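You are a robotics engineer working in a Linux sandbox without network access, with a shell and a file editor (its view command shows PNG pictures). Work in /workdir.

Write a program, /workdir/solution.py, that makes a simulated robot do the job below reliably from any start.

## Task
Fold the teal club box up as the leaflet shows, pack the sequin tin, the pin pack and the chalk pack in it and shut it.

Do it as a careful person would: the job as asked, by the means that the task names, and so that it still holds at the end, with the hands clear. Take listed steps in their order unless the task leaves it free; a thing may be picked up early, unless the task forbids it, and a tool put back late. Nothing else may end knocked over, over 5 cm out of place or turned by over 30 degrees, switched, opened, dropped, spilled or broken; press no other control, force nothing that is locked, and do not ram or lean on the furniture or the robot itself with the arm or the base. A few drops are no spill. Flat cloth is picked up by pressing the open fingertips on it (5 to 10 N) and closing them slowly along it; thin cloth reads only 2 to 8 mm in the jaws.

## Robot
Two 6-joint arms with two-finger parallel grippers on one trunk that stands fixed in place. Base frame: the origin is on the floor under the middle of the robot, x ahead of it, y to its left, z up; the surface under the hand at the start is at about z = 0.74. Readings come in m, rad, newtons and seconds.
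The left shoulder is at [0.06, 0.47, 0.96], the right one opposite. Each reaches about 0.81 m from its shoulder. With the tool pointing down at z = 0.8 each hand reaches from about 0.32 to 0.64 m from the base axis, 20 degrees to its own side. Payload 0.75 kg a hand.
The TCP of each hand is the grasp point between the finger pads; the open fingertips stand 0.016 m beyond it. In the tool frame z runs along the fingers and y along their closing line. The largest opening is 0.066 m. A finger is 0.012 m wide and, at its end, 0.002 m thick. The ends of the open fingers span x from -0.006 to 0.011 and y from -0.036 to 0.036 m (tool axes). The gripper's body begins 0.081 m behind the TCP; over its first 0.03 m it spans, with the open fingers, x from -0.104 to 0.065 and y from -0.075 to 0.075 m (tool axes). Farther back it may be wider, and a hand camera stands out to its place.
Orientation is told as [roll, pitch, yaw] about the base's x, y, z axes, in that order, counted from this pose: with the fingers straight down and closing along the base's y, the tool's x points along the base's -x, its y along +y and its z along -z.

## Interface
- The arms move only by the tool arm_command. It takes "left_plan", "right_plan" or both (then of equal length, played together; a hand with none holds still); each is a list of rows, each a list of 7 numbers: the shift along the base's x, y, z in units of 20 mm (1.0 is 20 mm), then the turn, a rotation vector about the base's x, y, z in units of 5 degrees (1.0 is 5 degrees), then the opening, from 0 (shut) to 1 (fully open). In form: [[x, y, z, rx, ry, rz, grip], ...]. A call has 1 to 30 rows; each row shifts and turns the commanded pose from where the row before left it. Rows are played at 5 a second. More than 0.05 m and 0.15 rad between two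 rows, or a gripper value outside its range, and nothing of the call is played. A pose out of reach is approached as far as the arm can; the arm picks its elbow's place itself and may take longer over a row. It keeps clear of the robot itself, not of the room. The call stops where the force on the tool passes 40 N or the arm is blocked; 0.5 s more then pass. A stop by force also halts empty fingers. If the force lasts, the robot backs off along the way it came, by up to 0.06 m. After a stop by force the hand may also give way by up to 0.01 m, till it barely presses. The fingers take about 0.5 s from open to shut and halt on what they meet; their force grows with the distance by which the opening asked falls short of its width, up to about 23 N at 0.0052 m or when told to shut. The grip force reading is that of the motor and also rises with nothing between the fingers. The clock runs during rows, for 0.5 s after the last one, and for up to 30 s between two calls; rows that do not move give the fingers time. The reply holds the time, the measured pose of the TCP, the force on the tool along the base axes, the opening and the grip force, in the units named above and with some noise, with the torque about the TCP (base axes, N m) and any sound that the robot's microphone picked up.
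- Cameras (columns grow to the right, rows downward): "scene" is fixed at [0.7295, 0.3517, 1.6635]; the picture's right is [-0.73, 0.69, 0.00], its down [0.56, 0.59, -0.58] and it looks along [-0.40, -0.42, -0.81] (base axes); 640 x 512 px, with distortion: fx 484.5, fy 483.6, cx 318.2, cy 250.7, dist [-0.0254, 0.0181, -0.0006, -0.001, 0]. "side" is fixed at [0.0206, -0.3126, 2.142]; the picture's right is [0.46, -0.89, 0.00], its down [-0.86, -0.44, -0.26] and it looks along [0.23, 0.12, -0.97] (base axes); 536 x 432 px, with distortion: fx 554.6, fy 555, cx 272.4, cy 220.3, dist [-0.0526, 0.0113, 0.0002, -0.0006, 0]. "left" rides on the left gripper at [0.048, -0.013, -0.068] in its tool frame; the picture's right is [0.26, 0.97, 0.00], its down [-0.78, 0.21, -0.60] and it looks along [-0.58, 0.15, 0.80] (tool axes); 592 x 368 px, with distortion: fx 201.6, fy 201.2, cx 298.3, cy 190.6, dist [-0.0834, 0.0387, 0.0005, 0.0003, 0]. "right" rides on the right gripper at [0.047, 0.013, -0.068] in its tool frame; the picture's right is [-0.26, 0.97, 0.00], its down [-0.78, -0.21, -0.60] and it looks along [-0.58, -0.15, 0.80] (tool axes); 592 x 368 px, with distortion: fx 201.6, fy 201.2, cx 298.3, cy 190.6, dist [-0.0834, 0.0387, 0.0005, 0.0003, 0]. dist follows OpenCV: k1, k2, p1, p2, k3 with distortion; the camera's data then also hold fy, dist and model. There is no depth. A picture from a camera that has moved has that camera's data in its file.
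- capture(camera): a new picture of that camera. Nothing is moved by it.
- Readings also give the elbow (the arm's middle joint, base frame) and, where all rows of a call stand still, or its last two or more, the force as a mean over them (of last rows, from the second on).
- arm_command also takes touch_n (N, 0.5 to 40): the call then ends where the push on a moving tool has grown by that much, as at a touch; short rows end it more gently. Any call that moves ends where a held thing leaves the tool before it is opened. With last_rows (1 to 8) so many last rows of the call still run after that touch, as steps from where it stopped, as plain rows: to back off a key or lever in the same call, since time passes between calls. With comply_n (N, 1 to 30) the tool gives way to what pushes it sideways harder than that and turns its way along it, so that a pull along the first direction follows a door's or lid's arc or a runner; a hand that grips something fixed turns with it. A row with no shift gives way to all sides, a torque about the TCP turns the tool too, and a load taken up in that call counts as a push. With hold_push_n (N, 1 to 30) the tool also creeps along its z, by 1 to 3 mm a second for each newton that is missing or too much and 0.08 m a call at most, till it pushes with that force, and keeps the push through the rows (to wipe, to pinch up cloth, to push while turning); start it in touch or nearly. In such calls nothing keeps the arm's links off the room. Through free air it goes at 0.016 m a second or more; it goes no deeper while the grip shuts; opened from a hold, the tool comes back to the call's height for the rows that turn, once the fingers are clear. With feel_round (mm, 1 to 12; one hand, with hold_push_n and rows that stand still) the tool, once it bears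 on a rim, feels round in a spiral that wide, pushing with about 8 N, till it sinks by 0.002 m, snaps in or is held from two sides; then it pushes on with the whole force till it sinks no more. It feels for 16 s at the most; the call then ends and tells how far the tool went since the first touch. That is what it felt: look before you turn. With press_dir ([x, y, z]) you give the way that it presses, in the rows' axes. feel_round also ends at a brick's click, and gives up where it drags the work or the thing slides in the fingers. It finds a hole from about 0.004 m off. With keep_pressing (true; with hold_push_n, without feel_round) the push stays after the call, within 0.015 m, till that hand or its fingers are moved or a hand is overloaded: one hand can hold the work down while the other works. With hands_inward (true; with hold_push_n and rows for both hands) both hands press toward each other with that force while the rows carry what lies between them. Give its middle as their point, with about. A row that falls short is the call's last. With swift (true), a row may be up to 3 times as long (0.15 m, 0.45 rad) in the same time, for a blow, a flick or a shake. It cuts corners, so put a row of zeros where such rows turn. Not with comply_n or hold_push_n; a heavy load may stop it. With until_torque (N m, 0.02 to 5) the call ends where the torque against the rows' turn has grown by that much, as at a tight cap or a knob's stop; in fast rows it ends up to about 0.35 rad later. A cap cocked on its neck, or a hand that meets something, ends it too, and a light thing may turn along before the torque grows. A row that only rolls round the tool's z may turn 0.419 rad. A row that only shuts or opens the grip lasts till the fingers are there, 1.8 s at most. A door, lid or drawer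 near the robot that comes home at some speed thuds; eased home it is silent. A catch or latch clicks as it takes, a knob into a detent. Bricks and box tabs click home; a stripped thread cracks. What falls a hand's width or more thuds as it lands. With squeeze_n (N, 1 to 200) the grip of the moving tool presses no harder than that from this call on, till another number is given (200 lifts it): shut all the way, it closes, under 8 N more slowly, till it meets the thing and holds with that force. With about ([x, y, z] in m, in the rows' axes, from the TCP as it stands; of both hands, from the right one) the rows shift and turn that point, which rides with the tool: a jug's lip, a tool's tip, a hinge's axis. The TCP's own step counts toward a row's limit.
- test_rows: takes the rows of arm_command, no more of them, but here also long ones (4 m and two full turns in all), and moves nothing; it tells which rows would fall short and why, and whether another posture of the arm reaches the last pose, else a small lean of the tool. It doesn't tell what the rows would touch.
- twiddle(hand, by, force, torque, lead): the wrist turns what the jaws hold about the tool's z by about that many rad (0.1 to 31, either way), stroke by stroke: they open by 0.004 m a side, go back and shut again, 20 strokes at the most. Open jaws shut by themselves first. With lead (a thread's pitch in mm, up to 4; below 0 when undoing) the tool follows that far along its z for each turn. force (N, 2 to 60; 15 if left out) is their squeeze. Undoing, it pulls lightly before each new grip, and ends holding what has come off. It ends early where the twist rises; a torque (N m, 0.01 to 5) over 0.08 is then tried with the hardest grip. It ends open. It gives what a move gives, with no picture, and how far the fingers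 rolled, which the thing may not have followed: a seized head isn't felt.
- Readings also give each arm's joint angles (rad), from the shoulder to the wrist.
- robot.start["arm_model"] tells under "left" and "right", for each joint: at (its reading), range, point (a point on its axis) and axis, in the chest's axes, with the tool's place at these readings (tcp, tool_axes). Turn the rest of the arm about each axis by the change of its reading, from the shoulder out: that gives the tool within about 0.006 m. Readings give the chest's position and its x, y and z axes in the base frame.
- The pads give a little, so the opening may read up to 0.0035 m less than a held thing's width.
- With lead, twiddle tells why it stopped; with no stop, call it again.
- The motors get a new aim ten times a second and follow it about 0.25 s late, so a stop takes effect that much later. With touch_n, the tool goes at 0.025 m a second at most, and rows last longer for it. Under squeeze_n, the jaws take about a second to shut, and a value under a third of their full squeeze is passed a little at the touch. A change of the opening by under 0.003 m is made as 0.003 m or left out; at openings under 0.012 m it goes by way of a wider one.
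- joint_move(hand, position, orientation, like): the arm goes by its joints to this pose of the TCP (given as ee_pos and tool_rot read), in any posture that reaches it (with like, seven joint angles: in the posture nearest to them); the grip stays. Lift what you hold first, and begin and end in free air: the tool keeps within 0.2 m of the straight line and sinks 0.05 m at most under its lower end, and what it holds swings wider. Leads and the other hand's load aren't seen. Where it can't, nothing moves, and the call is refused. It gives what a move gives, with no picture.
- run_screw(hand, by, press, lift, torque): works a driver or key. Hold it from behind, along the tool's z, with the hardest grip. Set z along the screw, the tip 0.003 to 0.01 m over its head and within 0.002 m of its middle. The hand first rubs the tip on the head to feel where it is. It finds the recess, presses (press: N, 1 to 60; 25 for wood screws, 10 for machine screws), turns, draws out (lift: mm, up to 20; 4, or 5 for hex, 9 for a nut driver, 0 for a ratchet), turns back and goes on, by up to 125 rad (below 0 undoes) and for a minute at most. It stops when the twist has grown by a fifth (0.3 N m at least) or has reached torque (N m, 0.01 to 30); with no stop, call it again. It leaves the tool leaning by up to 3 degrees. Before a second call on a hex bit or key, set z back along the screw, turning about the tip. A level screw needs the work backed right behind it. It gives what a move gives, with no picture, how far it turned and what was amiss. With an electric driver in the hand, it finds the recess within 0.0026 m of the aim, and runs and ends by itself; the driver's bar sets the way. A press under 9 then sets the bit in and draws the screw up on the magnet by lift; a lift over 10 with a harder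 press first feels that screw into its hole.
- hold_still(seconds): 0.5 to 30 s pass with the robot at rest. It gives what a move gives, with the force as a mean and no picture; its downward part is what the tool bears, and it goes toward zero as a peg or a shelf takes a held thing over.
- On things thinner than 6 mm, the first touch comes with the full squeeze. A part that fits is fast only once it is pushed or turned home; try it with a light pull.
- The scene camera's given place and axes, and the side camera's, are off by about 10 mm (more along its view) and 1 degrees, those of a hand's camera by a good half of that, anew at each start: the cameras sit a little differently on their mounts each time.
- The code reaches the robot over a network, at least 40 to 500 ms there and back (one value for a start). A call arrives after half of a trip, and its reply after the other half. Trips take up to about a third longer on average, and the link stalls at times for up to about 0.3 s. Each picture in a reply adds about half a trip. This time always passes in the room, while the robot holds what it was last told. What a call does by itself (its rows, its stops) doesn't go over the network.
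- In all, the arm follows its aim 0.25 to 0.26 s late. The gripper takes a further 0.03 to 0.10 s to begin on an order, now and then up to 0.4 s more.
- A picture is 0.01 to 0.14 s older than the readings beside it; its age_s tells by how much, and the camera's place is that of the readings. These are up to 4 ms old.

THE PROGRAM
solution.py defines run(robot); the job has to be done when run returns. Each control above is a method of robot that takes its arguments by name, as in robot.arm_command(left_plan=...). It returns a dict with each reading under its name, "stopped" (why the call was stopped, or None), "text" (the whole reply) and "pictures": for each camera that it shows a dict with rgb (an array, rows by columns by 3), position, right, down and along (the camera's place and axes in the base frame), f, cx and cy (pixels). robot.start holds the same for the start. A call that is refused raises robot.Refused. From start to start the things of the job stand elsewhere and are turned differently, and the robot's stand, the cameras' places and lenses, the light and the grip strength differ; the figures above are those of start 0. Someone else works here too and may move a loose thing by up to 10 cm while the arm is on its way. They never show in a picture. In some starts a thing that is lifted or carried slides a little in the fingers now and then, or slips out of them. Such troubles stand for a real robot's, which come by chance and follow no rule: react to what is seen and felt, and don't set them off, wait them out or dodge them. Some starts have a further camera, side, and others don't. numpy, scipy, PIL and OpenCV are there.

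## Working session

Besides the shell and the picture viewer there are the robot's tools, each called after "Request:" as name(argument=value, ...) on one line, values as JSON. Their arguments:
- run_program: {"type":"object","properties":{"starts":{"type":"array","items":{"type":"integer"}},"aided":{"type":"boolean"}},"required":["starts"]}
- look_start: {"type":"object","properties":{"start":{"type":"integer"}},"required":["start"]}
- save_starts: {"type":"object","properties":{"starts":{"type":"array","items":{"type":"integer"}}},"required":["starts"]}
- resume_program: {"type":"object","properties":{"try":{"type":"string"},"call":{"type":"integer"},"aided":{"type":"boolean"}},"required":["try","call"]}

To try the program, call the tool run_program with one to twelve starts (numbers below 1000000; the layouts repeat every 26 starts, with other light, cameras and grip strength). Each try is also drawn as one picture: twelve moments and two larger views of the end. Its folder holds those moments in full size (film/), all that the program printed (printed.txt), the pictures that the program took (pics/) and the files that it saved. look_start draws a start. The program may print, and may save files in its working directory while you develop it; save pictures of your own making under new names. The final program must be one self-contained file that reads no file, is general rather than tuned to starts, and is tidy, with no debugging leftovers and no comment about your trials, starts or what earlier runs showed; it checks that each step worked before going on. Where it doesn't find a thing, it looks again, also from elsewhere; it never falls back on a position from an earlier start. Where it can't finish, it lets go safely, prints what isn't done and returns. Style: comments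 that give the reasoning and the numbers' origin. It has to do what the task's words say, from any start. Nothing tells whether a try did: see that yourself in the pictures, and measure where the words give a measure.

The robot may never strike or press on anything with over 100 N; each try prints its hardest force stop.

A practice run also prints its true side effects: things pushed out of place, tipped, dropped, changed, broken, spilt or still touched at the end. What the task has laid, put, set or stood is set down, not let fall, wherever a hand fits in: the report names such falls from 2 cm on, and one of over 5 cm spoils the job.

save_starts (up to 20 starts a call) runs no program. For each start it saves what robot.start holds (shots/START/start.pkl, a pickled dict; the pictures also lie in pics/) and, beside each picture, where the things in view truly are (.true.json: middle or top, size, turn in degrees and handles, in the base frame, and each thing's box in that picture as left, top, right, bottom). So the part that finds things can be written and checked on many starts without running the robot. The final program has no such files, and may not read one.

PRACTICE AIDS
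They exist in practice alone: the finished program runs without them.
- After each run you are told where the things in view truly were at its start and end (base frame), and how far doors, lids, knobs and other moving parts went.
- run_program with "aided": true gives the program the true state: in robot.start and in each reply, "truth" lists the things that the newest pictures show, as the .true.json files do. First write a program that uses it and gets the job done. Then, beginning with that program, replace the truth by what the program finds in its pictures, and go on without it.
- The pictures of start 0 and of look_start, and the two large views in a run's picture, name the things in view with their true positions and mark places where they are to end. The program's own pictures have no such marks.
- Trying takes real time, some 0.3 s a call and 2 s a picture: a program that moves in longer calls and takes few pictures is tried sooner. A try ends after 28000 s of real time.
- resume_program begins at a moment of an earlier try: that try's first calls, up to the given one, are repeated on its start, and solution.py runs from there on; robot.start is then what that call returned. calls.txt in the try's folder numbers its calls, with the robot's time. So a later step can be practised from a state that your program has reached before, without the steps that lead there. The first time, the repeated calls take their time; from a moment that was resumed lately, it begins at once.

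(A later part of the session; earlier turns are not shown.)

```bash
cd /workdir/dev; cat g_fold.py
```

```text
# ---------------------------------------------------------------- folding

CREASE_TORQUE = 1.3     # N m that it takes to turn a crease, for each metre of its length
PRY = 16                # N against a cut edge: a lift by friction needs thrice the crease's 4 N, and the joints take up some
# Where a hand holds the box for work on the front wall and on the back wall.
BEHIND_FRONT = [('base', x, y) for x in (-25, 0, 25) for y in (30, 55)]
BEFORE_BACK = [('base', x, y) for x in (-45, -25, 0, 25, 45) for y in (-40, -20, 0)]
LOCKED = {'front': 90, 'top': 82, 'inner': 98, 'right side': 89, 'left side': 89, 'right front ear': 90, 'left front ear': 90}


def crease_force(box, crease, point):
    """The push square to the card with which a fingertip at that point keeps a crease turning."""
    parent, spot, away, _ = PANELS[crease]
    length = np.ptp(OUTLINES[crease] @ away[::-1])
    lever = np.cross(np.cross(box.away(crease), box.inward(crease)), point - box.at(parent, *spot))
    return lever * CREASE_TORQUE * length / (lever @ lever)


def prying_ways(box, crease, edge, top, push, held=None):
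    """A flat panel leaves no gap for a finger. So the fingertip pushes against its cut edge and lifts it by friction.
    The push goes toward the place where the blank is held, or the blank would turn about that."""
    foot, out = box.at(*edge, -1.5), box.away(crease)
    aside = ZERO if held is None else ((held - foot) / ((foot - held) @ out) + out) * vec(1, 1, 0)
    down = Way(box, foot + out * .008 + UP * .06, FULL_OPENING).by(-UP * .055)
    touch = down.onward().by(-UP * .005, force=-UP * 4, rows=2).to(foot, -out * 4 - UP * 4, step=.003)
    for forward, downward, rows in (7, 4, 2), (7, 11, 3), (push, 11, 2), (push, 4, 3):
        touch.to(force=(aside - out) * forward - UP * downward, rows=rows)
    lift = touch.onward()
    for angle in steps(0, top, top / 14):
        bent = box.changed({crease: angle})
        point = bent.at(*edge, -1.5)
        lift.to(point, crease_force(bent, crease, point) * min(1, .6 + angle / 10) + (aside - bent.away(crease)) * push, box=bent)
    lift.to(rows=3)
    off = lift.onward().by(bent.away(crease) * .008, force=ZERO, rows=3)
    return [down, touch, lift, off.to(foot + out * .008 + UP * (point - foot)[2])]


def sweeping_way(box, crease, edge, top, tilt):
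    """The pad goes under a raised edge and carries it round; past upright the fingertip presses on the card's face."""
    rest, out = box.state[crease], box.changed({crease: 0}).away(crease)
    rim, down = box.at(*edge, -1.5), leaning(-out, tilt)
    under = min(rim[2] - TABLE - MM, .014)
    way = Way(box, rim + out * .01 + UP * .015, FULL_OPENING).to(rim + out * .008 + down * under, step=.008)
    way.to(rim + down * under, step=.003)
    for angle in steps(rest, top, 4.5):
        bent = box.changed({crease: angle})
        rim = bent.at(*edge, -1.5)
        point = rim + (down if angle < 90 - tilt else -bent.away(crease)) * np.interp(angle, [50, 80], [under, .014])
        turning = crease_force(bent, crease, rim if angle < 90 - tilt else point)
        way.to(point, turning - bent.away(crease) * norm(turning) * np.interp(angle, [20, 60], [1.5, 0]), box=bent)
    return way


def easing_way(way, rest, crease, away=UP * .04):
    """Back along a sweep till the crease is at rest, so that the panel doesn't snap back, and then up."""
    back = way.onward()
    for box, point in list(zip(way.boxes, way.points))[::-3]:
        if box.state[crease] > rest - 25:
            back.to(point, ZERO, box=box, step=.02)
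    return back.by(away, step=.02)


def ear_ways(box, ear, top, grip=None):
    """A fingertip goes round an ear's upright crease and back. It pushes low down and far out, and sinks all the while:
    higher up, or rising, it would turn the side wall instead. The way stands back by as much as the grip's finger
    sticks out toward the ear."""
    _, (x, y), _, _ = PANELS[ear]
    rest = box.state[ear]

    def tip(angle, height):
        bent = box.changed({ear: angle})
        point = bent.at(ear, np.sign(x) * 95, y + np.sign(y) * np.interp(angle, [30, 90], [42, 37]), -1.5)
        if grip:
            point = point - bent.inward(ear) * (FINGER_CORNERS * vec(1, grip.finger, 1) @ grip.axes.T @ bent.inward(ear)).max()
        return vec(*point[:2], TABLE + height)

    def opening(angle):
        # The other finger has to come down inside the ear, however far out that stands.
        return np.interp(angle, [-20, 30], [FULL_OPENING, .04])

    way = Way(box, tip(rest - 30, .09), opening(rest - 15)).by(-UP * .04, step=.015).to(tip(rest - 15, .016))
    for angle in steps(rest - 8, top, 8):
        point, bent = tip(angle, np.interp(angle, [70, top], [.016, .012])), box.changed({ear: angle})
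        way.to(point, crease_force(bent, ear, point) * (angle > rest), opening(angle), box.changed({ear: max(angle, rest)}))
    back = way.onward()
    for angle in steps(top, 50, 20)[1:]:
        back.to(tip(angle, np.interp(angle, [80, top], [.007, .012])), ZERO, box=box.changed({ear: max(angle, 80)}), step=.02)
    return [way, back.by(UP * .08, step=.02)]


def rolled(box, angle):
    """The box with its front wall upright and the inner wall turned over it by that angle, on its two creases."""
    top = min(angle * .6, 90)
    return box.changed({'front': 89, 'top': top, 'inner': angle - top})


def rolling_way(box):
    """The leading fingertip pushes the front wall upright and turns the inner wall over and down, while the other one
    comes down outside the front wall. It begins close to the two creases, where its lever on the lower one is a third
    longer than on the upper one: if the upper one took all the turn, the tabs would stay too high for their slots."""
    def tip(bent):
        return bent.at('inner', 0, np.interp(bent.state['top'] + bent.state['inner'], [75, 115], [-153, -165]), -1.5)

    along, forward, _ = box.axes.T
    rest = box.state['top'] + box.state['inner']
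    uprights = [box.changed({'front': angle}) for angle in steps(box.state['front'] - 8, 88, 5)]
    if rest < 45:
        way = Way(box, tip(box) - forward * .035 + UP * .05, .05).by(-UP * .05)
        for bent in uprights:
            way.to(tip(bent), crease_force(bent, 'front', tip(bent)) * (bent.state['front'] > box.state['front']), box=bent)
    else:
        # An inner wall that has been rolled before would curl up under that push. So the hand tilts, and the outer
        # fingertip pushes on the front wall itself.
        def leading(bent, tilt):
            return bent.at('front', 0, -119, -1.5) + spin(along * rad(tilt)) @ forward * np.interp(tilt, [0, 42], [.036, .064])

        way, rest = Way(box, leading(box, 42) - forward * .022 + UP * .06, .064, turn=along * rad(42)).by(-UP * .06), 125
        for bent in uprights:
            way.to(leading(bent, 42), forward * 5 * (bent.state['front'] > box.state['front']), box=bent)
        for tilt in steps(42, 0, 6):
            way.to(leading(bent, tilt), forward * 3, np.interp(tilt, [0, 42], [.036, .064]), turn=along * rad(tilt))
    outside = rolled(box, 0).at('front', 0, -110, -1.5)
    for angle in steps(rest, 148, 7):
        bent = rolled(box, angle)
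        force = crease_force(bent, 'inner', tip(bent)) * (UP if angle > 90 else .75)
        way.to(tip(bent), force, np.interp(angle, [105, 125], [.05, (tip(bent) - outside) @ forward + .004]), bent)
    return way.to(vec(*way.points[-1][:2], TABLE + .012), ZERO, step=.004)


def straddling_way(box):
    """The open jaws come down round the double wall where that already stands."""
    return Way(box, box.at('base', 0, -51, 80), .044).by(-UP * .0695)


def tilting_ways(box, wing, top):
    """The jaws take a wing and turn the lid by it about the back wall's crease. They pull a little all the while: a push
    along the lid would buckle its own crease, and a crease that has once been folded stays the softer one."""
    def turn_on(way, angle, pull):
        bent = box.changed({'back': angle, 'lid': np.interp(angle, [box.state['back'], top], [box.state['lid'], 0])})
        point = bent.at(wing, *spot)
        way.to(point, (crease_force(bent, 'back', point) + bent.away('lid') * 3) * pull, box=bent,
               turn=turn_between(box.frame('lid')[0], bent.frame('lid')[0]))

    spot = PANELS[wing][2][0] * 97, 205
    down = Way(box, box.at(wing, *spot) + box.inward('lid') * .06, .03).to(box.at(wing, *spot))
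    tilt = down.onward().to(opening=0., rows=4)
    for angle in steps(box.state['back'], top, 3)[1:]:
        turn_on(tilt, angle, 1)
    off = tilt.onward()
    for angle in steps(top, top / 2, 5)[1:]:
        turn_on(off, angle, 0)
    return [down, tilt, off.to(opening=.03, rows=4).by(UP * .07, step=.02)]


def raising_way(box, x):
    """The pad goes under the lid's raised far end and carries it up; the hand tilts over with it. The pad keeps its depth,
    since the rim would jam if it had to slide up it. The lid's own crease gives by some 13 degrees meanwhile."""
    out, way, under = box.axes[:, 1], None, min(box.at('lid', x, 284)[2] - TABLE - .002, .026)
    for angle in steps(box.state['back'], 92, 3):
        bent = box.changed({'back': angle, 'lid': max(box.state['lid'], min((angle - box.state['back']) * .6, 8 + angle * .1))})
        tilt, rim = np.interp(angle, [10, 80], [35, 50]), bent.at('lid', x, 284, -1.5)
        steep = angle + bent.state['lid'] > 90 - tilt
        point = rim + (-bent.away('lid') if steep else leaning(-out, tilt)) * under
        if not way:
            way = Way(box, point + out * .05 + UP * .05, FULL_OPENING).to(point + out * .03).to(point, step=.005)
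        way.to(point, crease_force(bent, 'back', point if steep else rim), box=bent, turn=-box.axes[:, 0] * rad(tilt - 35))
    return way


class Folder(Mover):

    def fold(self, stage, least, step, expected, failure, also=lambda: True):
        """Repeats a step, with the box at that stage's pose, till the creases stay at their least angles."""
        def brought_step():
            self.bring(self.stage_pose(stage) + self.nudge, 1 if self.setbacks or stage != self.stage else 2.5)
            self.stage = stage
            step()
        self.nudge = vec(0, 0, 0)
        self.until(lambda: also() and all(self.box.state[crease] >= angle for crease, angle in least.items()),
                   brought_step, expected, failure, 7)

    def stroke(self, crease, edges, spots, top, pried=None, push=PRY, press=0, dwell=4):
        """Strokes a panel up to the top angle by one of the edges, with the other hand on one of the spots. There the
        fingertip presses on by so many newtons and dwells for so many seconds: a crease sets better for being held."""
        box, tilt, pried, push = self.box, 8, pried or crease, push + 2 * min(self.setbacks, 2)
        out, workers, edge_of = box.changed({crease: 0}).away(crease), [], {}
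        flat = box.at(*edges[0], -1.5)[2] < box.changed({pried: 0, crease: 0}).at(*edges[0], -1.5)[2] + .005
        for edge in edges:
            sweep = sweeping_way(box.changed({pried: 14}) if flat else box, crease, edge, top, tilt)
            ways = prying_ways(box, pried, edge, 40, push) * int(flat) + [sweep, easing_way(sweep, top * .6, crease)]
            for arm in self.arms.values():
                workers += rated(pad_grips(arm, out, tilt), ways, self.obstacles())
            edge_of |= {grip: edge for grip in workers if grip.ways is ways}

        def fit(worker, holder):
            # A push that is out of line with the hold needs friction that is then missing for the lift.
            line = worker.ways[0].points[0] - holder.ways[0].points[-1]
            return -(np.cross(line, out)[2] / (line @ out) / .22) ** 2
        worker, holder = self.pair_up(workers, spots, fit)
        sweep, ease = worker.ways[-2:]
        self.approach(worker)
        shift = ZERO
        if flat:
            shift = self.pry(worker, prying_ways(box, pried, edge_of[worker], 40, push, holder.ways[0].points[-1]), out)
        self.follow(worker, sweep.to(force=sweep.forces[-1] + unit(sweep.forces[-1]) * press, rows=3), shift)
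        self.take(self.robot.hold_still(seconds=dwell))
        say(self, 'dwell', worker, [crease])
        self.follow(worker, ease, shift)
        self.box = box.changed({crease: .62 * (top - 10)})

    def pry(self, grip, ways, out):
        """Pries an edge up and returns how far from its expected place the fingertip found it."""
        down, touch, lift, off = ways
        self.follow(grip, down)
        miss = self.follow(grip, touch)
        say(self, 'touch', grip)
        if miss[2] < -.003:
            # No table here, so its edge may be what the fingertip met. For another try the card shall stick out over it.
            miss[2], self.nudge, self.stage = 0, self.nudge * .5 - vec(.016, 0, 0), None
        shift = out * (miss @ out) + UP * miss[2]
        if norm(shift) > .015 or self.follow(grip, lift, shift) @ out < -.012:
            raise Trouble('the fingertip slipped over the edge')
        say(self, 'lift', grip)
        self.follow(grip, off, shift)
        return shift

    def fold_side(self, side):
        """Near 148 degrees the ears bear on the blank. A harder press would bend them back, so a long dwell does the rest."""
        wall, sign = side + ' side', 1 if side == 'right' else -1
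        edges = [(wall, 134.5 * sign, y) for y in (-55, -28, 0, 28, 55)]
        spots = [('base', x * sign, y) for x in (-45, -10) for y in (-50, -25, 0, 25, 50)]
        self.fold('sides', {wall: 81}, lambda: self.stroke(wall, edges, spots, 154, press=6, dwell=16),
                  {wall: 88, side + ' front ear': -15, side + ' back ear': -15}, f'the {wall} does not stay up')

    def square_side(self, side):
        """Pushes a side wall in till its ears stop it. Friction in the crease leaves it wherever other work has pushed
        it out to, up to some 15 degrees."""
        wall, sign, workers = side + ' side', 1 if side == 'right' else -1, []
        out = self.box.axes[:, 0] * sign
        for y in (-45, 0, 45):
            first, last = (self.box.changed({wall: angle}).at(wall, sign * 124, y, -1.5)
                           for angle in (self.box.state[wall] - 15, 93))
            push = Way(self.box, first + UP * .05, .03).by(-UP * .05).to(last, -out * 4, step=.004).to(rows=2)
            back = push.onward().to(first, ZERO, step=.004).by(UP * .05, step=.02)
            for arm in self.arms.values():
                workers += rated(pad_grips(arm, out, 8, range(-40, 41, 10)), [push, back], self.obstacles())
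        worker, _ = self.pair_up(workers, [('base', x, y) for x in (-35, 0, 35) for y in (-30, 10, 50)])
        self.approach(worker)
        for way in worker.ways:
            self.follow(worker, way)
            say(self, 'square', worker, [wall])

    def push_ear(self, ear, top):
        box, workers = self.box, []
        ways = ear_ways(box, ear, top)
        across, along = (unit(box.changed({ear: angle}).inward(ear) * vec(1, 1, 0)) for angle in (0, 90))
        for arm in self.arms.values():
            grips = [Grip(arm, tool_axes(leaning(across, 13) + along * np.tan(rad(lean)), -(across + along * .4) * finger),
                          finger, -abs(lean - 32) * .012) for lean in (0, 10, 20, 32, 40, 46) for finger in (1, -1)]
            workers += rated(grips, ways, self.obstacles())
        spots = [('base', x, y) for x in (-35, 0, 35) for y in (-45, 0, 45)] + [('back', 0, 105), ('front', 0, -105)]
        worker, _ = self.pair_up(workers, spots, lambda _, grip: -(norm(grip.ways[0].points[-1] - ways[0].points[-1]) / .25) ** 2)
        worker.ways = ear_ways(box, ear, top, worker)
        self.approach(worker)
        self.follow(worker, worker.ways[0])
        self.take(self.robot.hold_still(seconds=2))
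        say(self, 'ear', worker, [ear, PANELS[ear][0]])
        self.follow(worker, worker.ways[1])
        self.box = box.changed({ear: .62 * (top - 10)})

    def fold_ear(self, ear):
        """A back ear that sprang outward would push the back wall open. A front ear is better left a little outward: the
        front wall will carry it in, and the inner wall has to come down inside it."""
        top, rest, least = (160, 93, 86) if 'back' in ear else (144, 80, 68)
        self.fold('front', {ear: least}, lambda: self.push_ear(ear, top), {ear: rest, PANELS[ear][0]: 75},
                  f'the {ear} does not stay in')

    def pinch_front(self, ways):
        """Gets the jaws round the front wall and the inner wall, shuts them, and returns where it felt the two to be."""
        box, forward = self.box, self.box.axes[:, 1]
        worker, _ = self.pair_up(rated(pad_grips(self.front_hand, forward, 0), ways, self.obstacles()), BEHIND_FRONT)
        arm, middle = worker.arm, Grip(worker.arm, worker.axes)
        self.approach(worker)
        for way in ways:
            self.follow(worker, way)
            say(self, 'roll', worker, ['front', 'top', 'inner'])
        self.jaws(arm, 0)
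        # The tabs meet the floor 20 degrees short of their slots, and wedge there unless the hand lifts a little.
        for lift, pull in (3, 0), (6, 0), (8, 10), (8, 20):
            self.follow(middle, Way(box, middle.tip()).to(force=UP * lift - forward * pull, rows=3).to(rows=4))
            say(self, 'pinched %.1f' % (arm.opening * 1e3), middle, ['front', 'top', 'inner'])
            if arm.opening < 3 * CARD + .002:
                break
        if abs(arm.opening - 3 * CARD) > .003:
            raise Trouble('the inner wall does not close on the front wall')
        # Let go now, the inner wall would spring off the slots. So the inner finger alone holds it to the ears and drags
        # it down, till the tabs are in the slots or at least caught in their mouths.
        drag = Way(box, worker.tip()).to(force=-forward * 17, rows=3).to(opening=.02, rows=3)
        self.follow(worker, drag.to(force=-forward * 17 - UP * 20, rows=6).to(rows=3))
        say(self, 'dragged', worker, ['front', 'top', 'inner'])
        wall = worker.tip() - forward * 1.5 * CARD
        off = Way(box, middle.tip(), .02, drag.forces[-1]).to(force=ZERO, rows=3)
        # The jaws open wide before they rise, or a wall that springs open would wedge in them and lift the box.
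        off.to(wall + UP * .003, opening=.024, rows=2).to(opening=FULL_OPENING, rows=4)
        self.follow(middle, off.by(UP * .07, step=.02))
        say(self, 'left', middle, ['front', 'top', 'inner'])
        self.box = rolled(box, 180)
        return vec(*wall[:2], TABLE + .052)

    def press_front(self, top, clicks):
        """Presses on the double wall's top till the microphone has heard that many clicks. The fingertips lie across it if
        they can, so as to bear on its highest part, over the inner wall. The other hand stays where it is: till the tabs
        are in their slots, a jolt would make the wall spring open."""
        (along, forward, _), arm, holder = self.box.axes.T, self.front_hand, self.lid_hand
        spot = top + forward * .0025
        down = Way(self.box, spot + UP * .04).to(spot + UP * .006).to(spot, rows=2)
        grips = [Grip(arm, tool_axes(leaning(along, lean), along * way), 0, -abs(lean) * .02)
                 for lean in (-20, -10, 0, 10, 20) for way in (1, -1)] + [Grip(arm, arm.pose(arm.q)[1], 0, -2)]
        grips = rated(grips, [down, down.onward().to(force=-UP * 27)], self.obstacles())
        for grip in grips:
            grip.merit += crowding(arm_gap(holder.balls(holder.q, 0), grip.swept)) - .2 * norm(grip.path(down).q[0] - arm.q)
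        presser = best(grips, 'the top of the front wall')
        log('presser', len(grips), presser.merit, presser.bias)
        self.approach(presser)
        self.settle(arm, 1.5 * MM)
        self.follow(presser, down)
        for force in 16, 22, 27:
            if self.clicks < clicks:
                down = down.onward().to(force=-UP * force, rows=3).to(rows=3)
                self.follow(presser, down)
                say(self, 'pressed %d' % force, presser, ['front', 'top', 'inner'])
        self.follow(presser, down.onward().by(UP * .002, force=ZERO, rows=2).by(UP * .04))

    def fold_front(self):
        def stands():
            return self.box.state['front'] > 80

        def lock():
            if stands():
                top = self.pinch_front([straddling_way(self.box)])
            else:
                # With the sides leaning out, the ears slip inside the inner wall and jam it.
                low = [side for side in ('right', 'left') if self.box.state[side + ' side'] < 87]
                for side in low:
                    self.square_side(side)
                if low:
                    self.look({side + ' side': 87 for side in low})
                top = self.pinch_front([rolling_way(self.box)])
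            if self.clicks < both_tabs:
                self.press_front(top, both_tabs)
        both_tabs = self.clicks + 2
        # A harder push than 12 N on its edge would buckle the inner wall at its own crease.
        self.fold('front', {'front': 30}, lambda: self.stroke('front', [('inner', 0, -182.5)], BEHIND_FRONT, 100, 'top', 12),
                  {'front': 51, 'top': 9, 'inner': 0}, 'the front wall does not stay up')
        self.fold('front', {}, lock, LOCKED, 'the front wall is not locked', lambda: stands() and self.clicks >= both_tabs)
        self.box = self.box.changed(LOCKED)

    def fold_wing(self, side):
        """A wing has to come to rest a little past upright, or it will land on the side wall when the lid is shut."""
        wing, sign = side + ' wing', 1 if side == 'right' else -1
        edges = [(wing, 121 * sign, y) for y in (190, 210, 230, 250)]
        spots = [('lid', x * sign, y) for x in (-45, -10, 15) for y in (165, 190, 215, 240)]
        self.fold('lid', {wing: 84}, lambda: self.stroke(wing, edges, spots, 152), {wing: 92}, f'the {wing} does not stay up')

    def fold_flap(self):
        """The lid has no catch. The flap is creased only so far that it will press on the front wall from inside and
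        hold the lid shut by friction."""
        edges = [('flap', x, 322) for x in (-40, -20, 0, 20, 40)]
        spots = [('lid', x, y) for x in (-60, -40, -20, 0, 20, 40, 60) for y in (165, 185)]
        self.fold('lid', {'flap': 48}, lambda: self.stroke('flap', edges, spots, 112), {'flap': 64}, 'the flap does not stay up')

    def tilt_lid(self):
        workers = []
        for wing in 'right wing', 'left wing':
            # The wing stays as the jaws have held it, so they hold it a little past upright.
            box = self.box.changed({wing: 93})
            grips = [Grip(self.lid_hand, tool_axes(-box.away(wing) - box.away('lid') * np.tan(rad(lean)), box.inward(wing) * way))
                     for lean in range(10, 51, 10) for way in (1, -1)]
            workers += rated(grips, tilting_ways(box, wing, 56), self.obstacles())
        worker, _ = self.pair_up(workers, BEFORE_BACK)
        down, tilt, off = worker.ways
        self.approach(worker)
        self.follow(worker, down)
        self.settle(worker.arm, 1.5 * MM)
        self.follow(worker, tilt)
        self.take(self.robot.hold_still(seconds=6))
        say(self, 'tilt', worker, ['back', 'lid', 'left wing', 'right wing'])
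        self.follow(worker, off)
        self.box = self.box.changed({'back': 14, 'lid': 0})

    def lift_lid(self):
        out, workers = self.box.axes[:, 1], []
        for x in (-12, 0, 12):
            sweep = raising_way(self.box, x)
            ways = [sweep, easing_way(sweep, 50, 'back', out * .06)]
            workers += rated(pad_grips(self.lid_hand, out, 35), ways, self.obstacles())
        worker, _ = self.pair_up(workers, BEFORE_BACK)
        sweep, ease = worker.ways
        self.approach(worker)
        self.follow(worker, sweep)
        self.take(self.robot.hold_still(seconds=4))
        say(self, 'back', worker, ['back', 'lid'])
        self.follow(worker, ease)
        self.box = self.box.changed({'back': 34, 'lid': 5, 'flap': 56})

    def fold_back(self):
        """A hand that holds a wing cannot turn far enough, so that only opens a gap for the stroke from below."""
        def gapes():
            return self.box.at('lid', 0, 284)[2] > TABLE + .022 and self.box.state['lid'] < self.box.state['back'] + 20
        self.fold('lid', {}, self.tilt_lid, {'back': 14, 'lid': 0}, 'the lid does not come off the table', gapes)
        self.fold('lid', {'back': 24}, lambda: self.lift_lid() if gapes() else self.tilt_lid(),
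                  {'back': 34, 'lid': 5, 'flap': 56}, 'the back wall does not stay up')
```

```bash
cd /workdir/dev; cat j_job.py x_dbg.py t_job.py t_all.py dg.sh; ls ../ ; ls ../runs 2>/dev/null | tail -30
```

```text
# ---------------------------------------------------------------- the job

class Job(Shutter):

    def fold_box(self):
        """The leaflet's steps. The wings and the flap are creased before the back wall is raised, since only a lid that
        lies on the table can be held while they are."""
        sides = ('right', 'left') if self.lid_left else ('left', 'right')
        for side in sides:
            self.fold_side(side)
        mark(self, 'sides')
        for end, side in product(('back', 'front'), sides):
            self.fold_ear(f'{side} {end} ear')
        mark(self, 'ears')
        self.fold_front()
        mark(self, 'front')
        for side in sides:
            self.fold_ear(f'{side} back ear')
        self.fold_flap()
        for side in sides:
            self.fold_wing(side)
        mark(self, 'wings')
        self.fold_back()
        mark(self, 'back')

    def pack_all(self):
        """Packs the items in the task's order, each within 20 mm of its place if that can be done, so as to leave room
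        for the next. A second round makes sure that they all lie inside."""
        for name in SIZES:
            with suppress(Trouble):
                self.pack(name, .02)
        for name in SIZES:
            self.pack(name, np.inf)

    def finish(self):
        """Takes the hands away, and makes sure that the lid stays shut by itself."""
        self.park()
        self.take(self.robot.hold_still(seconds=8))
        self.look(SHUT)
        self.shut()
        self.park()


def run(robot):
    job = Job(robot)
    work = [('finding the box', job.survey), ('making room for the box', job.clear_table), ('folding the box', job.fold_box),
            ('packing it', job.pack_all), ('shutting it', job.shut), ('checking that it stays shut', job.finish)]
    for number, (_, step) in enumerate(work):
        try:
            step()
        except Exception as trouble:    # whatever has gone wrong, no hand may be left pressing on the box
            print(f'Gave up: {trouble}. Not done: {", ".join(name for name, _ in work[number:])}.')
            job.withdraw()
            with suppress(Trouble):
                job.park()
            return
    print('The box is folded, packed and shut.')
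import builtins, pickle, time, os, sys
from scipy.optimize import least_squares
_f = open('out.txt', 'w')
np.set_printoptions(precision=1, suppress=True, linewidth=220)
def log(*a, **k): builtins.print(*[round(float(x), 2) if isinstance(x, float) else x for x in a], **k, file=_f, flush=True)
def odd(r): return [l[:200] for l in r['text'].split('\n') if not l.startswith(('stops so', 'left_', 'right_', 'chest', 'time', 'left joints', 'right joints'))] or ''
NAMES = {n: n for n in PANELS if n != 'base'} | {'front': 'front wall', 'top': 'wall top', 'inner': 'inner wall', 'back': 'back wall', 'flap': 'lid flap', 'left wing': 'left lid wing', 'right wing': 'right lid wing'}
TRUTH = {}
def truth(r):
    TRUTH.update({t['name'].replace('teal club box ', ''): t for t in r.get('truth') or []}); return TRUTH
def true_box(r):
    T = truth(r)
    if 'teal club box' not in T: return None
    b = T['teal club box']; now = {t['name'].replace('teal club box ', '') for t in r.get('truth') or []}
    st = {n: T[m]['now'] for n, m in NAMES.items() if m in T} | {'x': b['centre'][0], 'y': b['centre'][1], 'yaw': b['yaw']}
    use = [n for n in NAMES if NAMES[n] in now and PANELS[n][0] == 'base']
    if use:
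        def res(x):
            B = Box(st | dict(zip(('x', 'y', 'yaw'), x)))
            return np.concatenate([(B.at(n, *PANELS[n][1]) - T[NAMES[n]]['pivot'])[:2] for n in use] + [x[:2] - b['centre'][:2], [(x[2] - b['yaw']) * .001]])
        st |= dict(zip(('x', 'y', 'yaw'), least_squares(res, [st['x'], st['y'], st['yaw']], x_scale=[.001, .001, 1]).x))
    return Box(st)
def say(rig, tag, arm, names=(), last=[None]):
    finger = getattr(arm, 'finger', 0); arm = getattr(arm, 'arm', arm)
    T = truth(rig.reply); B = true_box(rig.reply) or rig.box; g = arm.goal; tip = pad(finger, g.opening[-1]); loc = lambda p: (p - B.middle) @ B.axes * 1000 + [0, 0, 1.5]
    c = lambda v: ' '.join('%.1f' % x for x in v); now = vec(B.state['x'] * 1000, B.state['y'] * 1000, B.state['yaw'], T.get('teal club box', {}).get('tilt', 0))
    moved = last[0] is None or np.abs(now - last[0]).max() > 1.4
    if moved: last[0] = now
    log(tag, '%.0fs' % rig.reply['time_s'], arm.name[0], 'tip', c(loc(arm.tip(finger))), '| miss', c(loc(arm.point(arm.q, pad(finger, arm.opening))) - loc(arm.point(g.q[-1], tip))), '| F', ' '.join('%.0f' % x for x in arm.force @ B.axes), '|', c([B.state[n] for n in names]), *(['| box', c(now)] if moved else []), *odd(rig.reply))
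class Counted:
    def __init__(self, robot, n=0): self._r, self.n, self.start, self.Refused = robot, n, robot.start, robot.Refused
    def __getattr__(self, k):
        f = getattr(self._r, k)
        def call(**a): self.n += 1; return f(**a)
        return call
class _P(pickle.Pickler):
    def persistent_id(self, o):
        if isinstance(o, type) and globals().get(o.__name__) is o and o.__module__ == __name__: return o.__name__
        if isinstance(o, Counted): return 'robot'
class _U(pickle.Unpickler):
    def persistent_load(self, k): return self.robot if k == 'robot' else globals()[k]
def mark(job, name):
    reply, job.reply = job.reply, None
    with open(name + '.ckpt', 'wb') as f: _P(f).dump((job.robot.n, TRUTH, job))
    job.reply = reply; log('=== mark', name, 'call', job.robot.n, '%.0fs' % reply['time_s'])
def restore(robot, run, name):
    u = _U(open('/workdir/runs/%s/%s.ckpt' % (run, name), 'rb')); u.robot = Counted(robot); u.robot.n, T, job = u.load(); TRUTH.update(T); job.take(robot.start); return job
SHOWN = []
def keep(job, reply, camera):
    truth(reply); SHOWN.extend(reply.get('truth') or []); p = dict(reply['pictures'][camera]); p['rgb'] = cv2.imencode('.png', p['rgb'])[1]
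    with open('views.pkl', 'ab') as f: pickle.dump(dict(kind='view', camera=camera, n=getattr(job.robot, 'n', 0), t=job.reply['time_s'], picture=p, truth=reply.get('truth'), arms={n: dict(vars(a)) | {'goal': None} for n, a in job.arms.items()}, box=job.box and job.box.state, items={n: (i.pose, i.floor) for n, i in job.items.items()}), f)
def short(k): return ''.join(w[0] for w in k.split()) if ' ' in k else k
def stopped(rig):
    if rig.reply['stopped'] or 'out of reach' in rig.reply['text']: log('STOP call', rig.robot.n, (rig.reply['stopped'] or str(odd(rig.reply)))[:130])
def looked(job, box, share, expected, last={}):
    T = {t['name'].replace('teal club box ', ''): t for t in SHOWN}; B = true_box({'truth': list(SHOWN)}) if 'teal club box' in T else None; SHOWN.clear()
    tr = {n: T[m]['now'] for n, m in NAMES.items() if m in T}
    log('box c%d %.0fs q%.0f' % (job.robot.n, job.reply['time_s'], share * 100), '%.0f %.0f %.1f' % (*box.pose[:2] * 1e3, box.pose[2]), *(['(%.0f %.0f %.1f)' % tuple(B.change_to(box.pose) * [1e3, 1e3, 1])] if B else []),
        ' '.join('%s %.0f' % (short(k), box.state[k]) + ('/%.0f' % tr[k] if abs(tr.get(k, box.state[k]) - box.state[k]) > 3 else '') for k in PANELS if k in expected or abs(last.get(k, 0) - box.state[k]) > 5 or abs(tr.get(k, box.state[k]) - box.state[k]) > 6))
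    last.update(box.state)
    with open('views.pkl', 'ab') as f: pickle.dump(dict(kind='look', before=job.box.state, expected=expected, true=(B or box).state | tr, found=box.state), f)
def noticed(job, item, fit, last={}):
    t = TRUTH.get(item.name)
    if item.name not in last or last[item.name].offset(item) > .005: log('item', item.name[:3], '%.0f' % (fit * 100), item.pose * [1e3, 1e3, 1], *([(item.pose - [*t['centre'][:2], t['yaw']]) * [1e3, 1e3, 1], t['tilt']] if t else []))
    last[item.name] = item
def resume(robot, run, name, changes={}, look=True):
    job = restore(robot, run, name); job.holds.clear(); B = true_box(robot.start)
    for arm in job.arms.values(): arm.aim, arm.aim_doubt, arm.goal, arm.trim = (arm.read_place, arm.read_axes), vec(1, 1), Path(arm.q, arm.opening), np.zeros(6)
    job.box = job.box.changed(changes)
    if look: job.look()
    return job
def queued():
    lines = open('/workdir/dev/queue.txt').read().split('\n'); open('/workdir/dev/queue.txt', 'w').write('\n'.join(lines[1:])); log('Q', lines[0]); return eval(lines[0])
def whole(job, first=0, last=9):
    parts=[lambda:(job.survey(),[log(a.name,deg(a.zero),a.mount[:3]*1e3,deg(a.mount[3:])) for a in job.arms.values()],mark(job,'surveyed')),
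           lambda:(job.clear_table(),mark(job,'cleared')),job.fold_box,lambda:(job.pack_all(),mark(job,'packed')),job.shut,job.finish]
    for part in parts[first:last]: part()
    log('DONE cpu',time.process_time(),'wall',time.time()-T0)
T0=time.time()
def run(robot):
    try: main(robot)
    except Trouble as e: log('TROUBLE', e)
    except Exception:
        import traceback; log(traceback.format_exc())
def main(robot): truth(robot.start); whole(Job(Counted(robot)))
#!/bin/sh
# digest: dg.sh RUN
for d in /workdir/runs/$1_start*; do echo "## ${d##*_}: $(grep -c '^box' $d/out.txt) looks, $(grep '^===' $d/out.txt | tail -1)"; grep -h "^STOP\|^SETBACK\|^TROUBLE\|^DONE\|Error\|^REFUSED\|^lost\|^pinched\|^grip" $d/out.txt | cut -c1-${2:-100} | sed 's/ tip .*//; s/The call was stopped//' | uniq -c | awk '{$1=($1>1?$1"x":""); printf "%s;", $0} END{print ""}'; done
__pycache__
dev
pics
runs
shots
solution.py
start0
076_start132
076_start134
076_start144
077_start122
078_start122
078_start129
078_start135
078_start136
078_start137
078_start138
078_start139
078_start140
078_start141
078_start142
078_start143
078_start145
079_start122
080_start142
081_start1040
081_start1041
081_start1042
081_start1043
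081_start1044
081_start1045
081_start1046
081_start1047
081_start1048
081_start1049
081_start1050
081_start1051
```

```bash
cd /workdir/dev; cat g_move.py e_plan.py f_hands.py
```

```text
# ---------------------------------------------------------------- moving the box

# Both hands reach well only into a small patch between them, so the box is moved for each stage of the work. These are
# its poses (x, y, yaw) with the lid to the robot's left; with the lid to its right they are mirrored.
STAGES = {'sides': (.408, -.06, -12), 'front': (.40, -.065, 1), 'lid': (.418, -.135, 6), 'shut': (.40, -.005, 3)}


class Mover(Watcher):
    stage, setbacks = None, 0

    @property
    def lid_left(self):
        return self.box.axes[1, 1] > 0

    @property
    def lid_hand(self):
        return self.arms['left' if self.lid_left else 'right']

    @property
    def front_hand(self):
        return self.other(self.lid_hand)

    def stage_pose(self, stage):
        x, y, yaw = STAGES[stage]
        return vec(x, y, yaw) if self.lid_left else vec(x, -y, 180 - yaw)

    def until(self, done, step, expected, failure, tries=4):
        """Does a step and looks, again if need be, till it is done. The step should leave the expected crease angles."""
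        self.setbacks = 0
        for _ in range(tries):
            if done():
                return
            try:
                step()
            except Trouble as trouble:
                log('SETBACK', trouble)
                print(f'Looking again, since {trouble}.')
                self.setbacks += 1
                self.withdraw()
            self.look(expected)
        if not done():
            raise Trouble(failure)

    def bring(self, pose, slack=1):
        """Moves the box to within 10 mm and 3.5 degrees of a pose, or so many times that."""
        for _ in range(7):
            change = self.box.change_to(pose)
            if norm(change[:2]) < .01 * slack and abs(change[2]) < 3.5 * slack:
                return
            walls = [wall for wall in ('right side', 'left side') if self.box.state[wall] > 60]
            for share in 1, .5, .25:
                boxes = self.underway(self.box.pose + change * share)
                grips = self.wall_pinch(boxes, walls) if walls else self.pressing_pair(boxes)
                if grips:
                    break
            else:
                raise Trouble('the hands cannot reach the box to move it')
            self.move_box(grips)
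            self.box, slack = boxes[-1], slack * 1.15
            self.look()

    def underway(self, pose):
        """The box at every 8 mm or 2.5 degrees of its way to a pose."""
        change = self.box.change_to(pose)
        return [self.box.changed(dict(zip(POSE, self.box.pose + change * share)))
                for share in steps(0, 1, 1 / max(norm(change[:2]) / .008, abs(change[2]) / 2.5, 4))]

    def wall_pinch(self, boxes, walls):
        """The best grip with which one hand takes a side wall between its jaws and moves the box by it."""
        grips = []
        for wall, y in product(walls, (-35, 0, 35)):
            points = [box.at(wall, PANELS[wall][2][0] * 110, y) for box in boxes]
            down = Way(self.box, points[0] + UP * .07, .03).to(points[0])
            along = down.onward().to(opening=0., rows=4)
            for box, point in zip(boxes[1:], points[1:]):
                along.to(point, box=box, turn=turn_between(self.box.axes, box.axes))
            up = along.onward().to(rows=2).to(opening=.03, rows=3).by(UP * .07, step=.02)
            for arm in self.arms.values():
                grips += rated(wall_grips(arm, self.box.axes[:, 0], range(-40, 41, 10)), [down, along, up], self.obstacles())
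        return sorted(grips, key=lambda grip: grip.merit)[-1:]

    def pressing_pair(self, boxes):
        """The best grips with which both hands press on the flat blank and slide it: a fingertip grips the card better
        than the table does. Spots nearer than 0.34 m are shunned, where the blank may stick out over the table's edge."""
        choices = []
        for arm, rows in (self.front_hand, (-110, -50, 10)), (self.lid_hand, (160, 210, 260)):
            choices.append([])
            for x, y in product((-55, 0, 55), rows):
                points = [box.at('base', x, y, 1.5) for box in boxes]
                down = Way(self.box, points[0] + UP * .07).to(points[0] + UP * .004, step=.015)
                along = down.onward().by(-UP * .004).to(force=-UP * SLIDE, rows=3)
                for box, point, last in zip(boxes[1:], points[1:], points):
                    along.to(point, (unit(point - last) * TABLE_FRICTION - UP) * SLIDE, box=box)
                up = along.to(rows=2).onward().by(UP * .002, force=ZERO).by(UP * .06, step=.02)
                grips = tip_grips(arm, points[len(points) // 2], TILTS)
                grips = rated(grips, [down, along, up], self.obstacles(), TIPS)
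                for grip in sorted(grips, key=lambda grip: grip.merit)[-3:]:
                    grip.merit -= 20 * max(.34 - np.min(points, 0)[0], 0) + abs(x) * .002
                    choices[-1].append(grip)
        most, found = -np.inf, None
        for pair in sorted(product(*choices), key=lambda pair: -pair[0].merit - pair[1].merit):
            merit = pair[0].merit + pair[1].merit
            if merit > most and (merit := merit + crowding(arm_gap(pair[0].swept, pair[1].swept).min())) > most:
                most, found = merit, pair
        log('slide', *map(len, choices), most)
        return found

    def move_box(self, grips):
        self.let_go()
        if len(grips) == 1:
            self.park(self.other(grips[0].arm))
        for grip in grips:
            self.approach(grip)
        self.confirm(grips[-1].arm)
        for part in range(3):
            if not self.play({grip.arm: grip.path(grip.ways[part])[1:] for grip in grips}):
                raise Trouble('a hand was stopped while it moved the box')
            [say(self, 'move', grip) for grip in grips if part == 1]

    def hold(self, grip):
        if self.holds.get(grip.arm) is not grip:
            self.let_go(grip.arm)
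            self.approach(grip)
            self.confirm(grip.arm)
            self.follow(grip, grip.ways[0])
            self.holds[grip.arm] = grip
            say(self, 'hold', grip.arm)

    def pair_up(self, workers, spots, fit=lambda worker, holder: 0):
        """Picks one of the working grips, sets the other hand on one of the spots to hold the box, brings the working
        hand to its start, and returns the two grips."""
        meanwhile = workers and [box for way in workers[0].ways for box, *_ in way.samples()]
        holders = self.holding_grips(spots, {self.other(grip.arm) for grip in workers}, meanwhile[::2])
        worker, holder = best_pair(workers, holders, fit)
        self.let_go(worker.arm)
        self.hold(holder)
        return worker, holder


# ---------------------------------------------------------------- planning the moves

PLATE_FRONT, PLATE_TOP = .185, .835
UPPER_ARM_BALLS = np.arange(len(BALL_RADII)) >= len(BALL_RADII) - len(LINK_SHARES)


def plate_gap(balls):
    x, _, z = np.moveaxis(balls, -1, 0)
    return np.where(UPPER_ARM_BALLS, 1, np.hypot(np.maximum(x - PLATE_FRONT, 0), np.maximum(z - PLATE_TOP, 0))) - BALL_RADII


def bench_gap(balls):
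    """Each ball's distance from the table, which the fingers may touch, and from the robot's plate."""
    return np.minimum(np.where(FINGERS, 1, balls[..., 2] - TABLE - BALL_RADII), plate_gap(balls))


class Room:
    """The bounds of the work place: the leaflet's leaning stand ahead, a wall to the right, and a studio light with its
    kit to the far left. They are drawn tight, so they are waived over any spot where an item has been seen lying free."""

    def __init__(self):
        self.free_spots = []

    def distance(self, points):
        x, y, z = np.moveaxis(points, -1, 0)
        leaflet = np.maximum((.60 - x) * .87 + (z - TABLE) * .5, np.abs(y + .12) - .30)
        least = np.min([leaflet, y + .62, np.max([.42 - x, .40 - y, z - .98], axis=0)], axis=0)
        for spot in self.free_spots:
            least = np.maximum(least, .095 - norm(points[..., :2] - spot, axis=-1))
        return least


def box_gap(balls, box):
    """Each ball's distance from the box; for those well above it, their height over it will do."""
    gap = balls[..., 2] - box.top
    near = gap - BALL_RADII < .06
    gap[near] = box.distance(balls[near])
    return gap - BALL_RADII


def thing_gap(balls, things):
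    return np.min([np.ones(balls.shape[:-1])] + [thing.distance(balls) - BALL_RADII for thing in things], axis=0)


def arm_gap(postures, swept):
    """For each of an arm's postures, given as balls, the least distance from all that the other arm sweeps."""
    radii = np.resize(BALL_RADII, swept.size // 3)
    gaps = (cdist(postures.reshape(-1, 3), swept.reshape(-1, 3)) - radii).min(1)
    return (gaps.reshape(postures.shape[:-1]) - BALL_RADII).min(-1)


class Way:
    """Row by row: where a fingertip is, its push, the jaws' opening, how far the hand has turned (a rotation vector),
    and the box as it should then stand."""

    def __init__(self, box, point, opening=0., force=ZERO, turn=ZERO):
        self.columns = [box], [point], [opening], [force], [turn]
        self.boxes, self.points, self.openings, self.forces, self.turns = self.columns

    def to(self, point=None, force=None, opening=None, box=None, turn=None, step=.012, rows=1):
        """Goes on evenly to these values, in so many rows at least; what isn't given stays."""
        if point is not None:
            rows = max(rows, int(np.ceil(norm(point - self.points[-1]) / step)))
        for values, last in zip(self.columns[1:], (point, opening, force, turn)):
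            values.extend(np.linspace(values[-1], values[-1] if last is None else last, rows + 1)[1:])
        self.boxes.extend([box or self.boxes[-1]] * rows)
        return self

    def by(self, shift, **others):
        return self.to(self.points[-1] + shift, **others)

    def onward(self):
        """A new way that begins where this one ends."""
        return Way(*(values[-1] for values in self.columns))

    def piece(self, first, rows):
        piece = self.onward()
        for part, values in zip(piece.columns, self.columns):
            part[:] = values[first:first + rows + 1]
        return piece

    def pieces(self, rows):
        return [self.piece(first, rows) for first in range(0, len(self.points) - 1, rows)]

    def samples(self):
        """The ends and a row for about every 25 mm or 15 degrees."""
        moves = norm(np.diff(self.points, axis=0), axis=1) / .025 + norm(np.diff(self.turns, axis=0), axis=1) / rad(15)
        rows = {*np.unique(np.r_[0, np.cumsum(moves)] // 1, return_index=True)[1], len(moves)}
        return [tuple(values[row] for values in self.columns) for row in sorted(rows)]


class Grip:
    """How a hand follows its ways: the tool's axes and which finger leads (see pad). The merit ranks the choices."""

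    def __init__(self, arm, axes, finger=0, bias=0.):
        self.arm, self.axes, self.finger, self.bias = arm, axes, finger, bias
        self.ways, self.swept, self.merit = [], None, bias

    def path(self, way, shift=ZERO):
        return self.arm.trace(np.array(way.points) + shift, spin(np.array(way.turns)) @ self.axes, np.array(way.openings),
                              np.array(way.forces), self.finger)

    def tip(self):
        return self.arm.tip(self.finger)


def pad_grips(arm, outward, tilt, leans=(0,)):
    """Grips whose outer finger has its pad toward -outward and is tilted to reach under; they may lean sideways."""
    upright = tool_axes(leaning(-outward, tilt), outward)
    return [Grip(arm, upright @ about(1, rad(lean)) * vec(finger, finger, 1), finger, -abs(lean) * .008)
            for lean in leans for finger in (1, -1)]


def wall_grips(arm, across, leans):
    """Grips that take an upright wall between the jaws, leaning along it."""
    return [Grip(arm, tool_axes(leaning(np.cross(across, UP), lean), across * way), 0, -abs(lean) * .008)
            for lean in leans for way in (1, -1)]


def tip_grips(arm, point, tilts):
    """Grips for the shut fingers' tip at any roll, leaning more or less away from the shoulder."""
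    away = deg(np.arctan2(*(point - arm.shoulder)[1::-1]))
    return [Grip(arm, tool_axes(leaning(level(away + turn), tilt), level(away + turn + 90)) @ about(2, rad(roll)), 0,
                 (tilts[0] - tilt) * .008)
            for tilt in tilts for turn in (range(-75, 76, 25) if tilt else [0]) for roll in range(0, 360, 45)]


def rated(grips, ways, things, bare=FINGERS, meanwhile=()):
    """Those grips of one arm that can follow the ways. Ample room adds 1 to the merit, the least allowed adds 0.
    The balls marked as bare may touch the box. At the ways' end the hand also keeps clear of the boxes in meanwhile."""
    arm, samples = grips[0].arm, [sample for way in ways for sample in way.samples()]
    axes, fingers = np.array([grip.axes for grip in grips]), np.array([grip.finger for grip in grips])
    postures = np.array([arm.postures(point, spin(turn) @ axes, opening, fingers) for _, point, opening, _, turn in samples])
    ease = np.minimum(joint_room(postures).min(0) / .25, 1)
    able, swept = np.flatnonzero(ease > 0), []
    if not able.size:
        return []
    ease, fingers = ease[able], fingers[able]
    for (box, _, opening, force, _), q in zip(samples, postures[:, able]):
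        balls = arm.balls(q, opening)
        gap = np.minimum(bench_gap(balls) - .004, np.where(bare, 1, box_gap(balls, box) - .002))
        ease = np.min([ease, gap.min(-1) / .02, thing_gap(balls, things).min(-1) / .01], axis=0)
        if norm(force) > 5:
            # The robot refuses an aim that meets its own body, even where the hand never gets that far.
            aim = q + arm.torques(q, force, pad(fingers, opening)) / STIFFNESS
            swept.append(arm.balls(aim, opening))
            ease = np.min([ease, joint_room(aim) / .2, plate_gap(swept[-1]).min(-1) / .012], axis=0)
        swept.append(balls)
    for box in meanwhile:
        ease = np.minimum(ease, np.where(bare, 1, box_gap(balls, box) - .002).min(-1) / .02)
    for index, room, balls in zip(able, ease, np.swapaxes(swept, 0, 1)):
        grips[index].ways, grips[index].swept, grips[index].merit = ways, balls, grips[index].bias + room
    return [grips[index] for index in able[ease > 0]]


def best(grips, what):
    if not grips:
        raise Trouble(f'no hand reaches {what}')
    return max(grips, key=lambda grip: grip.merit)


def crowding(gap):
    """The merit that two hands lose by coming closer to each other than 40 mm."""
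    return min(0, (gap - .04) / .02) if gap > .012 else -np.inf


def best_pair(workers, holders, fit=lambda worker, holder: 0):
    """The working and the holding grip that have most merit together and keep clear of each other."""
    most, found = -np.inf, None
    for worker in sorted(workers, key=lambda grip: -grip.merit):
        merits = [(worker.merit + holder.merit + fit(worker, holder), holder) for holder in holders
                  if holder.arm is not worker.arm]
        merits.sort(key=lambda entry: -entry[0])
        for first in range(0, len(merits), 50):
            batch = [(merit, holder) for merit, holder in merits[first:first + 50] if merit > most]
            if not batch:
                break
            gaps = arm_gap(np.array([holder.swept[-2:] for _, holder in batch]), worker.swept).min(-1)
            for (merit, holder), gap in zip(batch, gaps):
                if merit + crowding(gap) > most:
                    most, found = merit + crowding(gap), (worker, holder)
    log('pair', len(workers), len(holders), round(most, 2), *([found[0].arm.name, round(found[0].merit, 2), round(found[1].merit, 2), arm_gap(found[1].swept[-1], found[0].swept) * 1000] if found else []))
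    if not found:
        raise Trouble('the hands cannot both reach the box')
    return found


# ---------------------------------------------------------------- the hands at work

HOLD = 22           # N on the card: the table's friction then takes most of the other hand's push
SLIDE = 14          # N on the card for sliding it
ANY_SQUEEZE = 200   # lifts the limit on the grip
TABLE_FRICTION = .44
TILTS = 15, 28, 40  # degrees; a fingertip that leans further skids when it presses


class Hands(Rig):
    """Both arms with what is known of the things on the table."""

    def __init__(self, robot):
        super().__init__(robot)
        self.box = None
        self.room, self.items = Room(), {}
        self.holds = {}     # for a hand that presses on the box: its grip

    def obstacles(self, but=None):
        return [self.room] + [item for name, item in self.items.items() if name != but and item.floor == TABLE]

    def clearance(self, arm, path):
        """Row by row, how far a path keeps from everything else."""
        balls, other = arm.balls(path.q, path.opening), self.other(arm)
        gaps = [bench_gap(balls), thing_gap(balls, self.obstacles()), balls[..., 2] - TABLE - BALL_RADII]
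        if self.box:
            gaps.append(box_gap(balls, self.box))
        gap = np.minimum(np.min(gaps, axis=(0, 2)), arm_gap(balls, other.balls(other.q, other.opening)) - .01)
        if arm.load is not None:
            points = arm.point(path.q[:, None], arm.load)
            for distance in [thing.distance(points) for thing in [self.box, *self.obstacles()]] + [points[..., 2] - TABLE]:
                gap = np.minimum(gap, distance.min(1))
        return gap

    def home(self, arm):
        """High and to the hand's own side, out of the other hand's and the cameras' way."""
        return arm.postures(vec(.33, -.40, .93) * arm.mirror, DOWN, 0)

    def route(self, arm, goal, opening, attempt):
        """The shortest of some ways round that keeps 25 mm from everything, or else as far as its two ends do.
        Each further attempt does without the shortest third of them, so as not to meet the same thing again."""
        def raised(q, rise, back):
            place, axes = arm.pose(q)
            return arm.solve(place + UP * rise + unit((arm.shoulder - place) * vec(1, 1, 0)) * back, axes)

        start, home = arm.goal.q[-1], self.home(arm)
        detours = [[[]] + [[via] for via in (raised(q, rise, back) for rise in (.04, .09, .15, .21) for back in (0, .06))
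                           if joint_room(via) > -.1] for q in (start, goal)]
        routes = [[start, *out, *middle, *back, goal] for out in detours[0] for back in detours[1] for middle in ([], [home])]
        paths = sorted((sum((swing(a, b, opening) for a, b in zip(r[1:], r[2:])), swing(r[0], r[1], opening))
                        for r in routes), key=len)[len(routes) * attempt // 3:]
        wanted = min(.025, self.clearance(arm, Path([start, goal], opening)).min() - .002)
        gaps = []
        for path in paths:
            gaps.append(self.clearance(arm, path).min())
            if gaps[-1] >= wanted:
                return path
        log('tight route', arm.name, max(gaps) * 1e3, wanted * 1e3)
        if max(gaps) < min(.004, wanted - .01):
            raise Trouble(f'the {arm.name} arm has no free way')
        return paths[np.argmax(gaps)]

    def go(self, arm, goal, opening):
        """Takes an arm through free air to a posture."""
        arm.trim = np.zeros(6)
        for attempt in range(3):
            if self.play({arm: self.route(arm, goal, opening, attempt)}):
                return arm.learn_aim()
        raise Trouble(f'the {arm.name} arm was stopped on its way')

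    def park(self, *arms):
        for arm in arms or self.arms.values():
            self.let_go(arm)
            if np.abs(arm.goal.q[-1] - self.home(arm)).max() > .01:
                self.go(arm, self.home(arm), arm.goal.opening[-1])

    def approach(self, grip):
        """Brings the hand to the start of its first way; the other hand makes room if it has to."""
        first, other = grip.path(grip.ways[0])[:1], self.other(grip.arm)
        if other not in self.holds and arm_gap(other.balls(other.q, other.opening), grip.swept) < .05:
            self.park(other)
        self.go(grip.arm, first.q[0], first.opening[0])

    def follow(self, grip, way, shift=ZERO):
        """Follows a way and returns how far from its end the fingertip is left. A hand that presses down pushes back."""
        paths = {grip.arm: grip.path(way, shift)[1:]}
        for arm, hold in self.holds.items():
            if hold and arm is not grip.arm:
                forces = -UP * HOLD - np.array(way.forces[1:]) * vec(.5, .5, 0)
                paths[arm] = Path(np.repeat(arm.goal.q, len(forces), 0), 0., arm.torques(arm.goal.q, forces))
        if not self.play(paths):
            if grip.arm.load is not None or 'left the tool' not in str(self.reply['stopped']):
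                raise Trouble(f'the {grip.arm.name} hand was stopped')
            # Card that has brushed both fingers counts as a held thing, and its leaving stops the call; nothing is amiss.
            row = max(norm(np.array(way.points) + shift - grip.tip(), axis=1).argmin(), 1)
            if row < len(way.points) - 1:
                return self.follow(grip, way.piece(row, len(way.points)), shift)
        return grip.tip() - way.points[-1] - shift

    def holding_grips(self, spots, arms, meanwhile):
        """All grips with which a hand can press on one of the spots (panel, x, y) of the box that lie flat."""
        found = []
        for arm, spot in product(arms, spots):
            point = self.box.at(*spot) + UP * CARD / 2
            if point[2] < TABLE + .008:
                point[2] = TABLE + CARD
                way = Way(self.box, point + UP * .07).to(point + UP * .004, step=.015).to(point).to(force=-UP * HOLD, rows=3)
                found += rated(tip_grips(arm, point, TILTS), [way], self.obstacles(), TIPS, meanwhile)
        return found

    def let_go(self, *arms):
        for arm in arms or self.arms.values():
            grip = self.holds.pop(arm, None)
            if grip:
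                self.play({arm: grip.path(Way(self.box, arm.tip()).by(UP * .002).by(UP * .066, step=.02))})

    def withdraw(self):
        """After a step has broken off, each hand that is near something opens a little and backs out along its fingers."""
        self.holds.clear()
        for arm in self.arms.values():
            arm.load, opening = None, min(arm.opening + .012 * (arm.opening > .002), FULL_OPENING)
            self.jaws(arm, opening, squeeze_n=ANY_SQUEEZE)
            if self.clearance(arm, Path(arm.q, opening))[0] < .02:
                place, axes = arm.pose(arm.q)
                out = place + steps(0, .07, .01)[:, None] * unit(UP * .5 - axes[:, 2])
                self.play({arm: Path(arm.solve(out, np.broadcast_to(axes, (len(out), 3, 3))), opening)})
```

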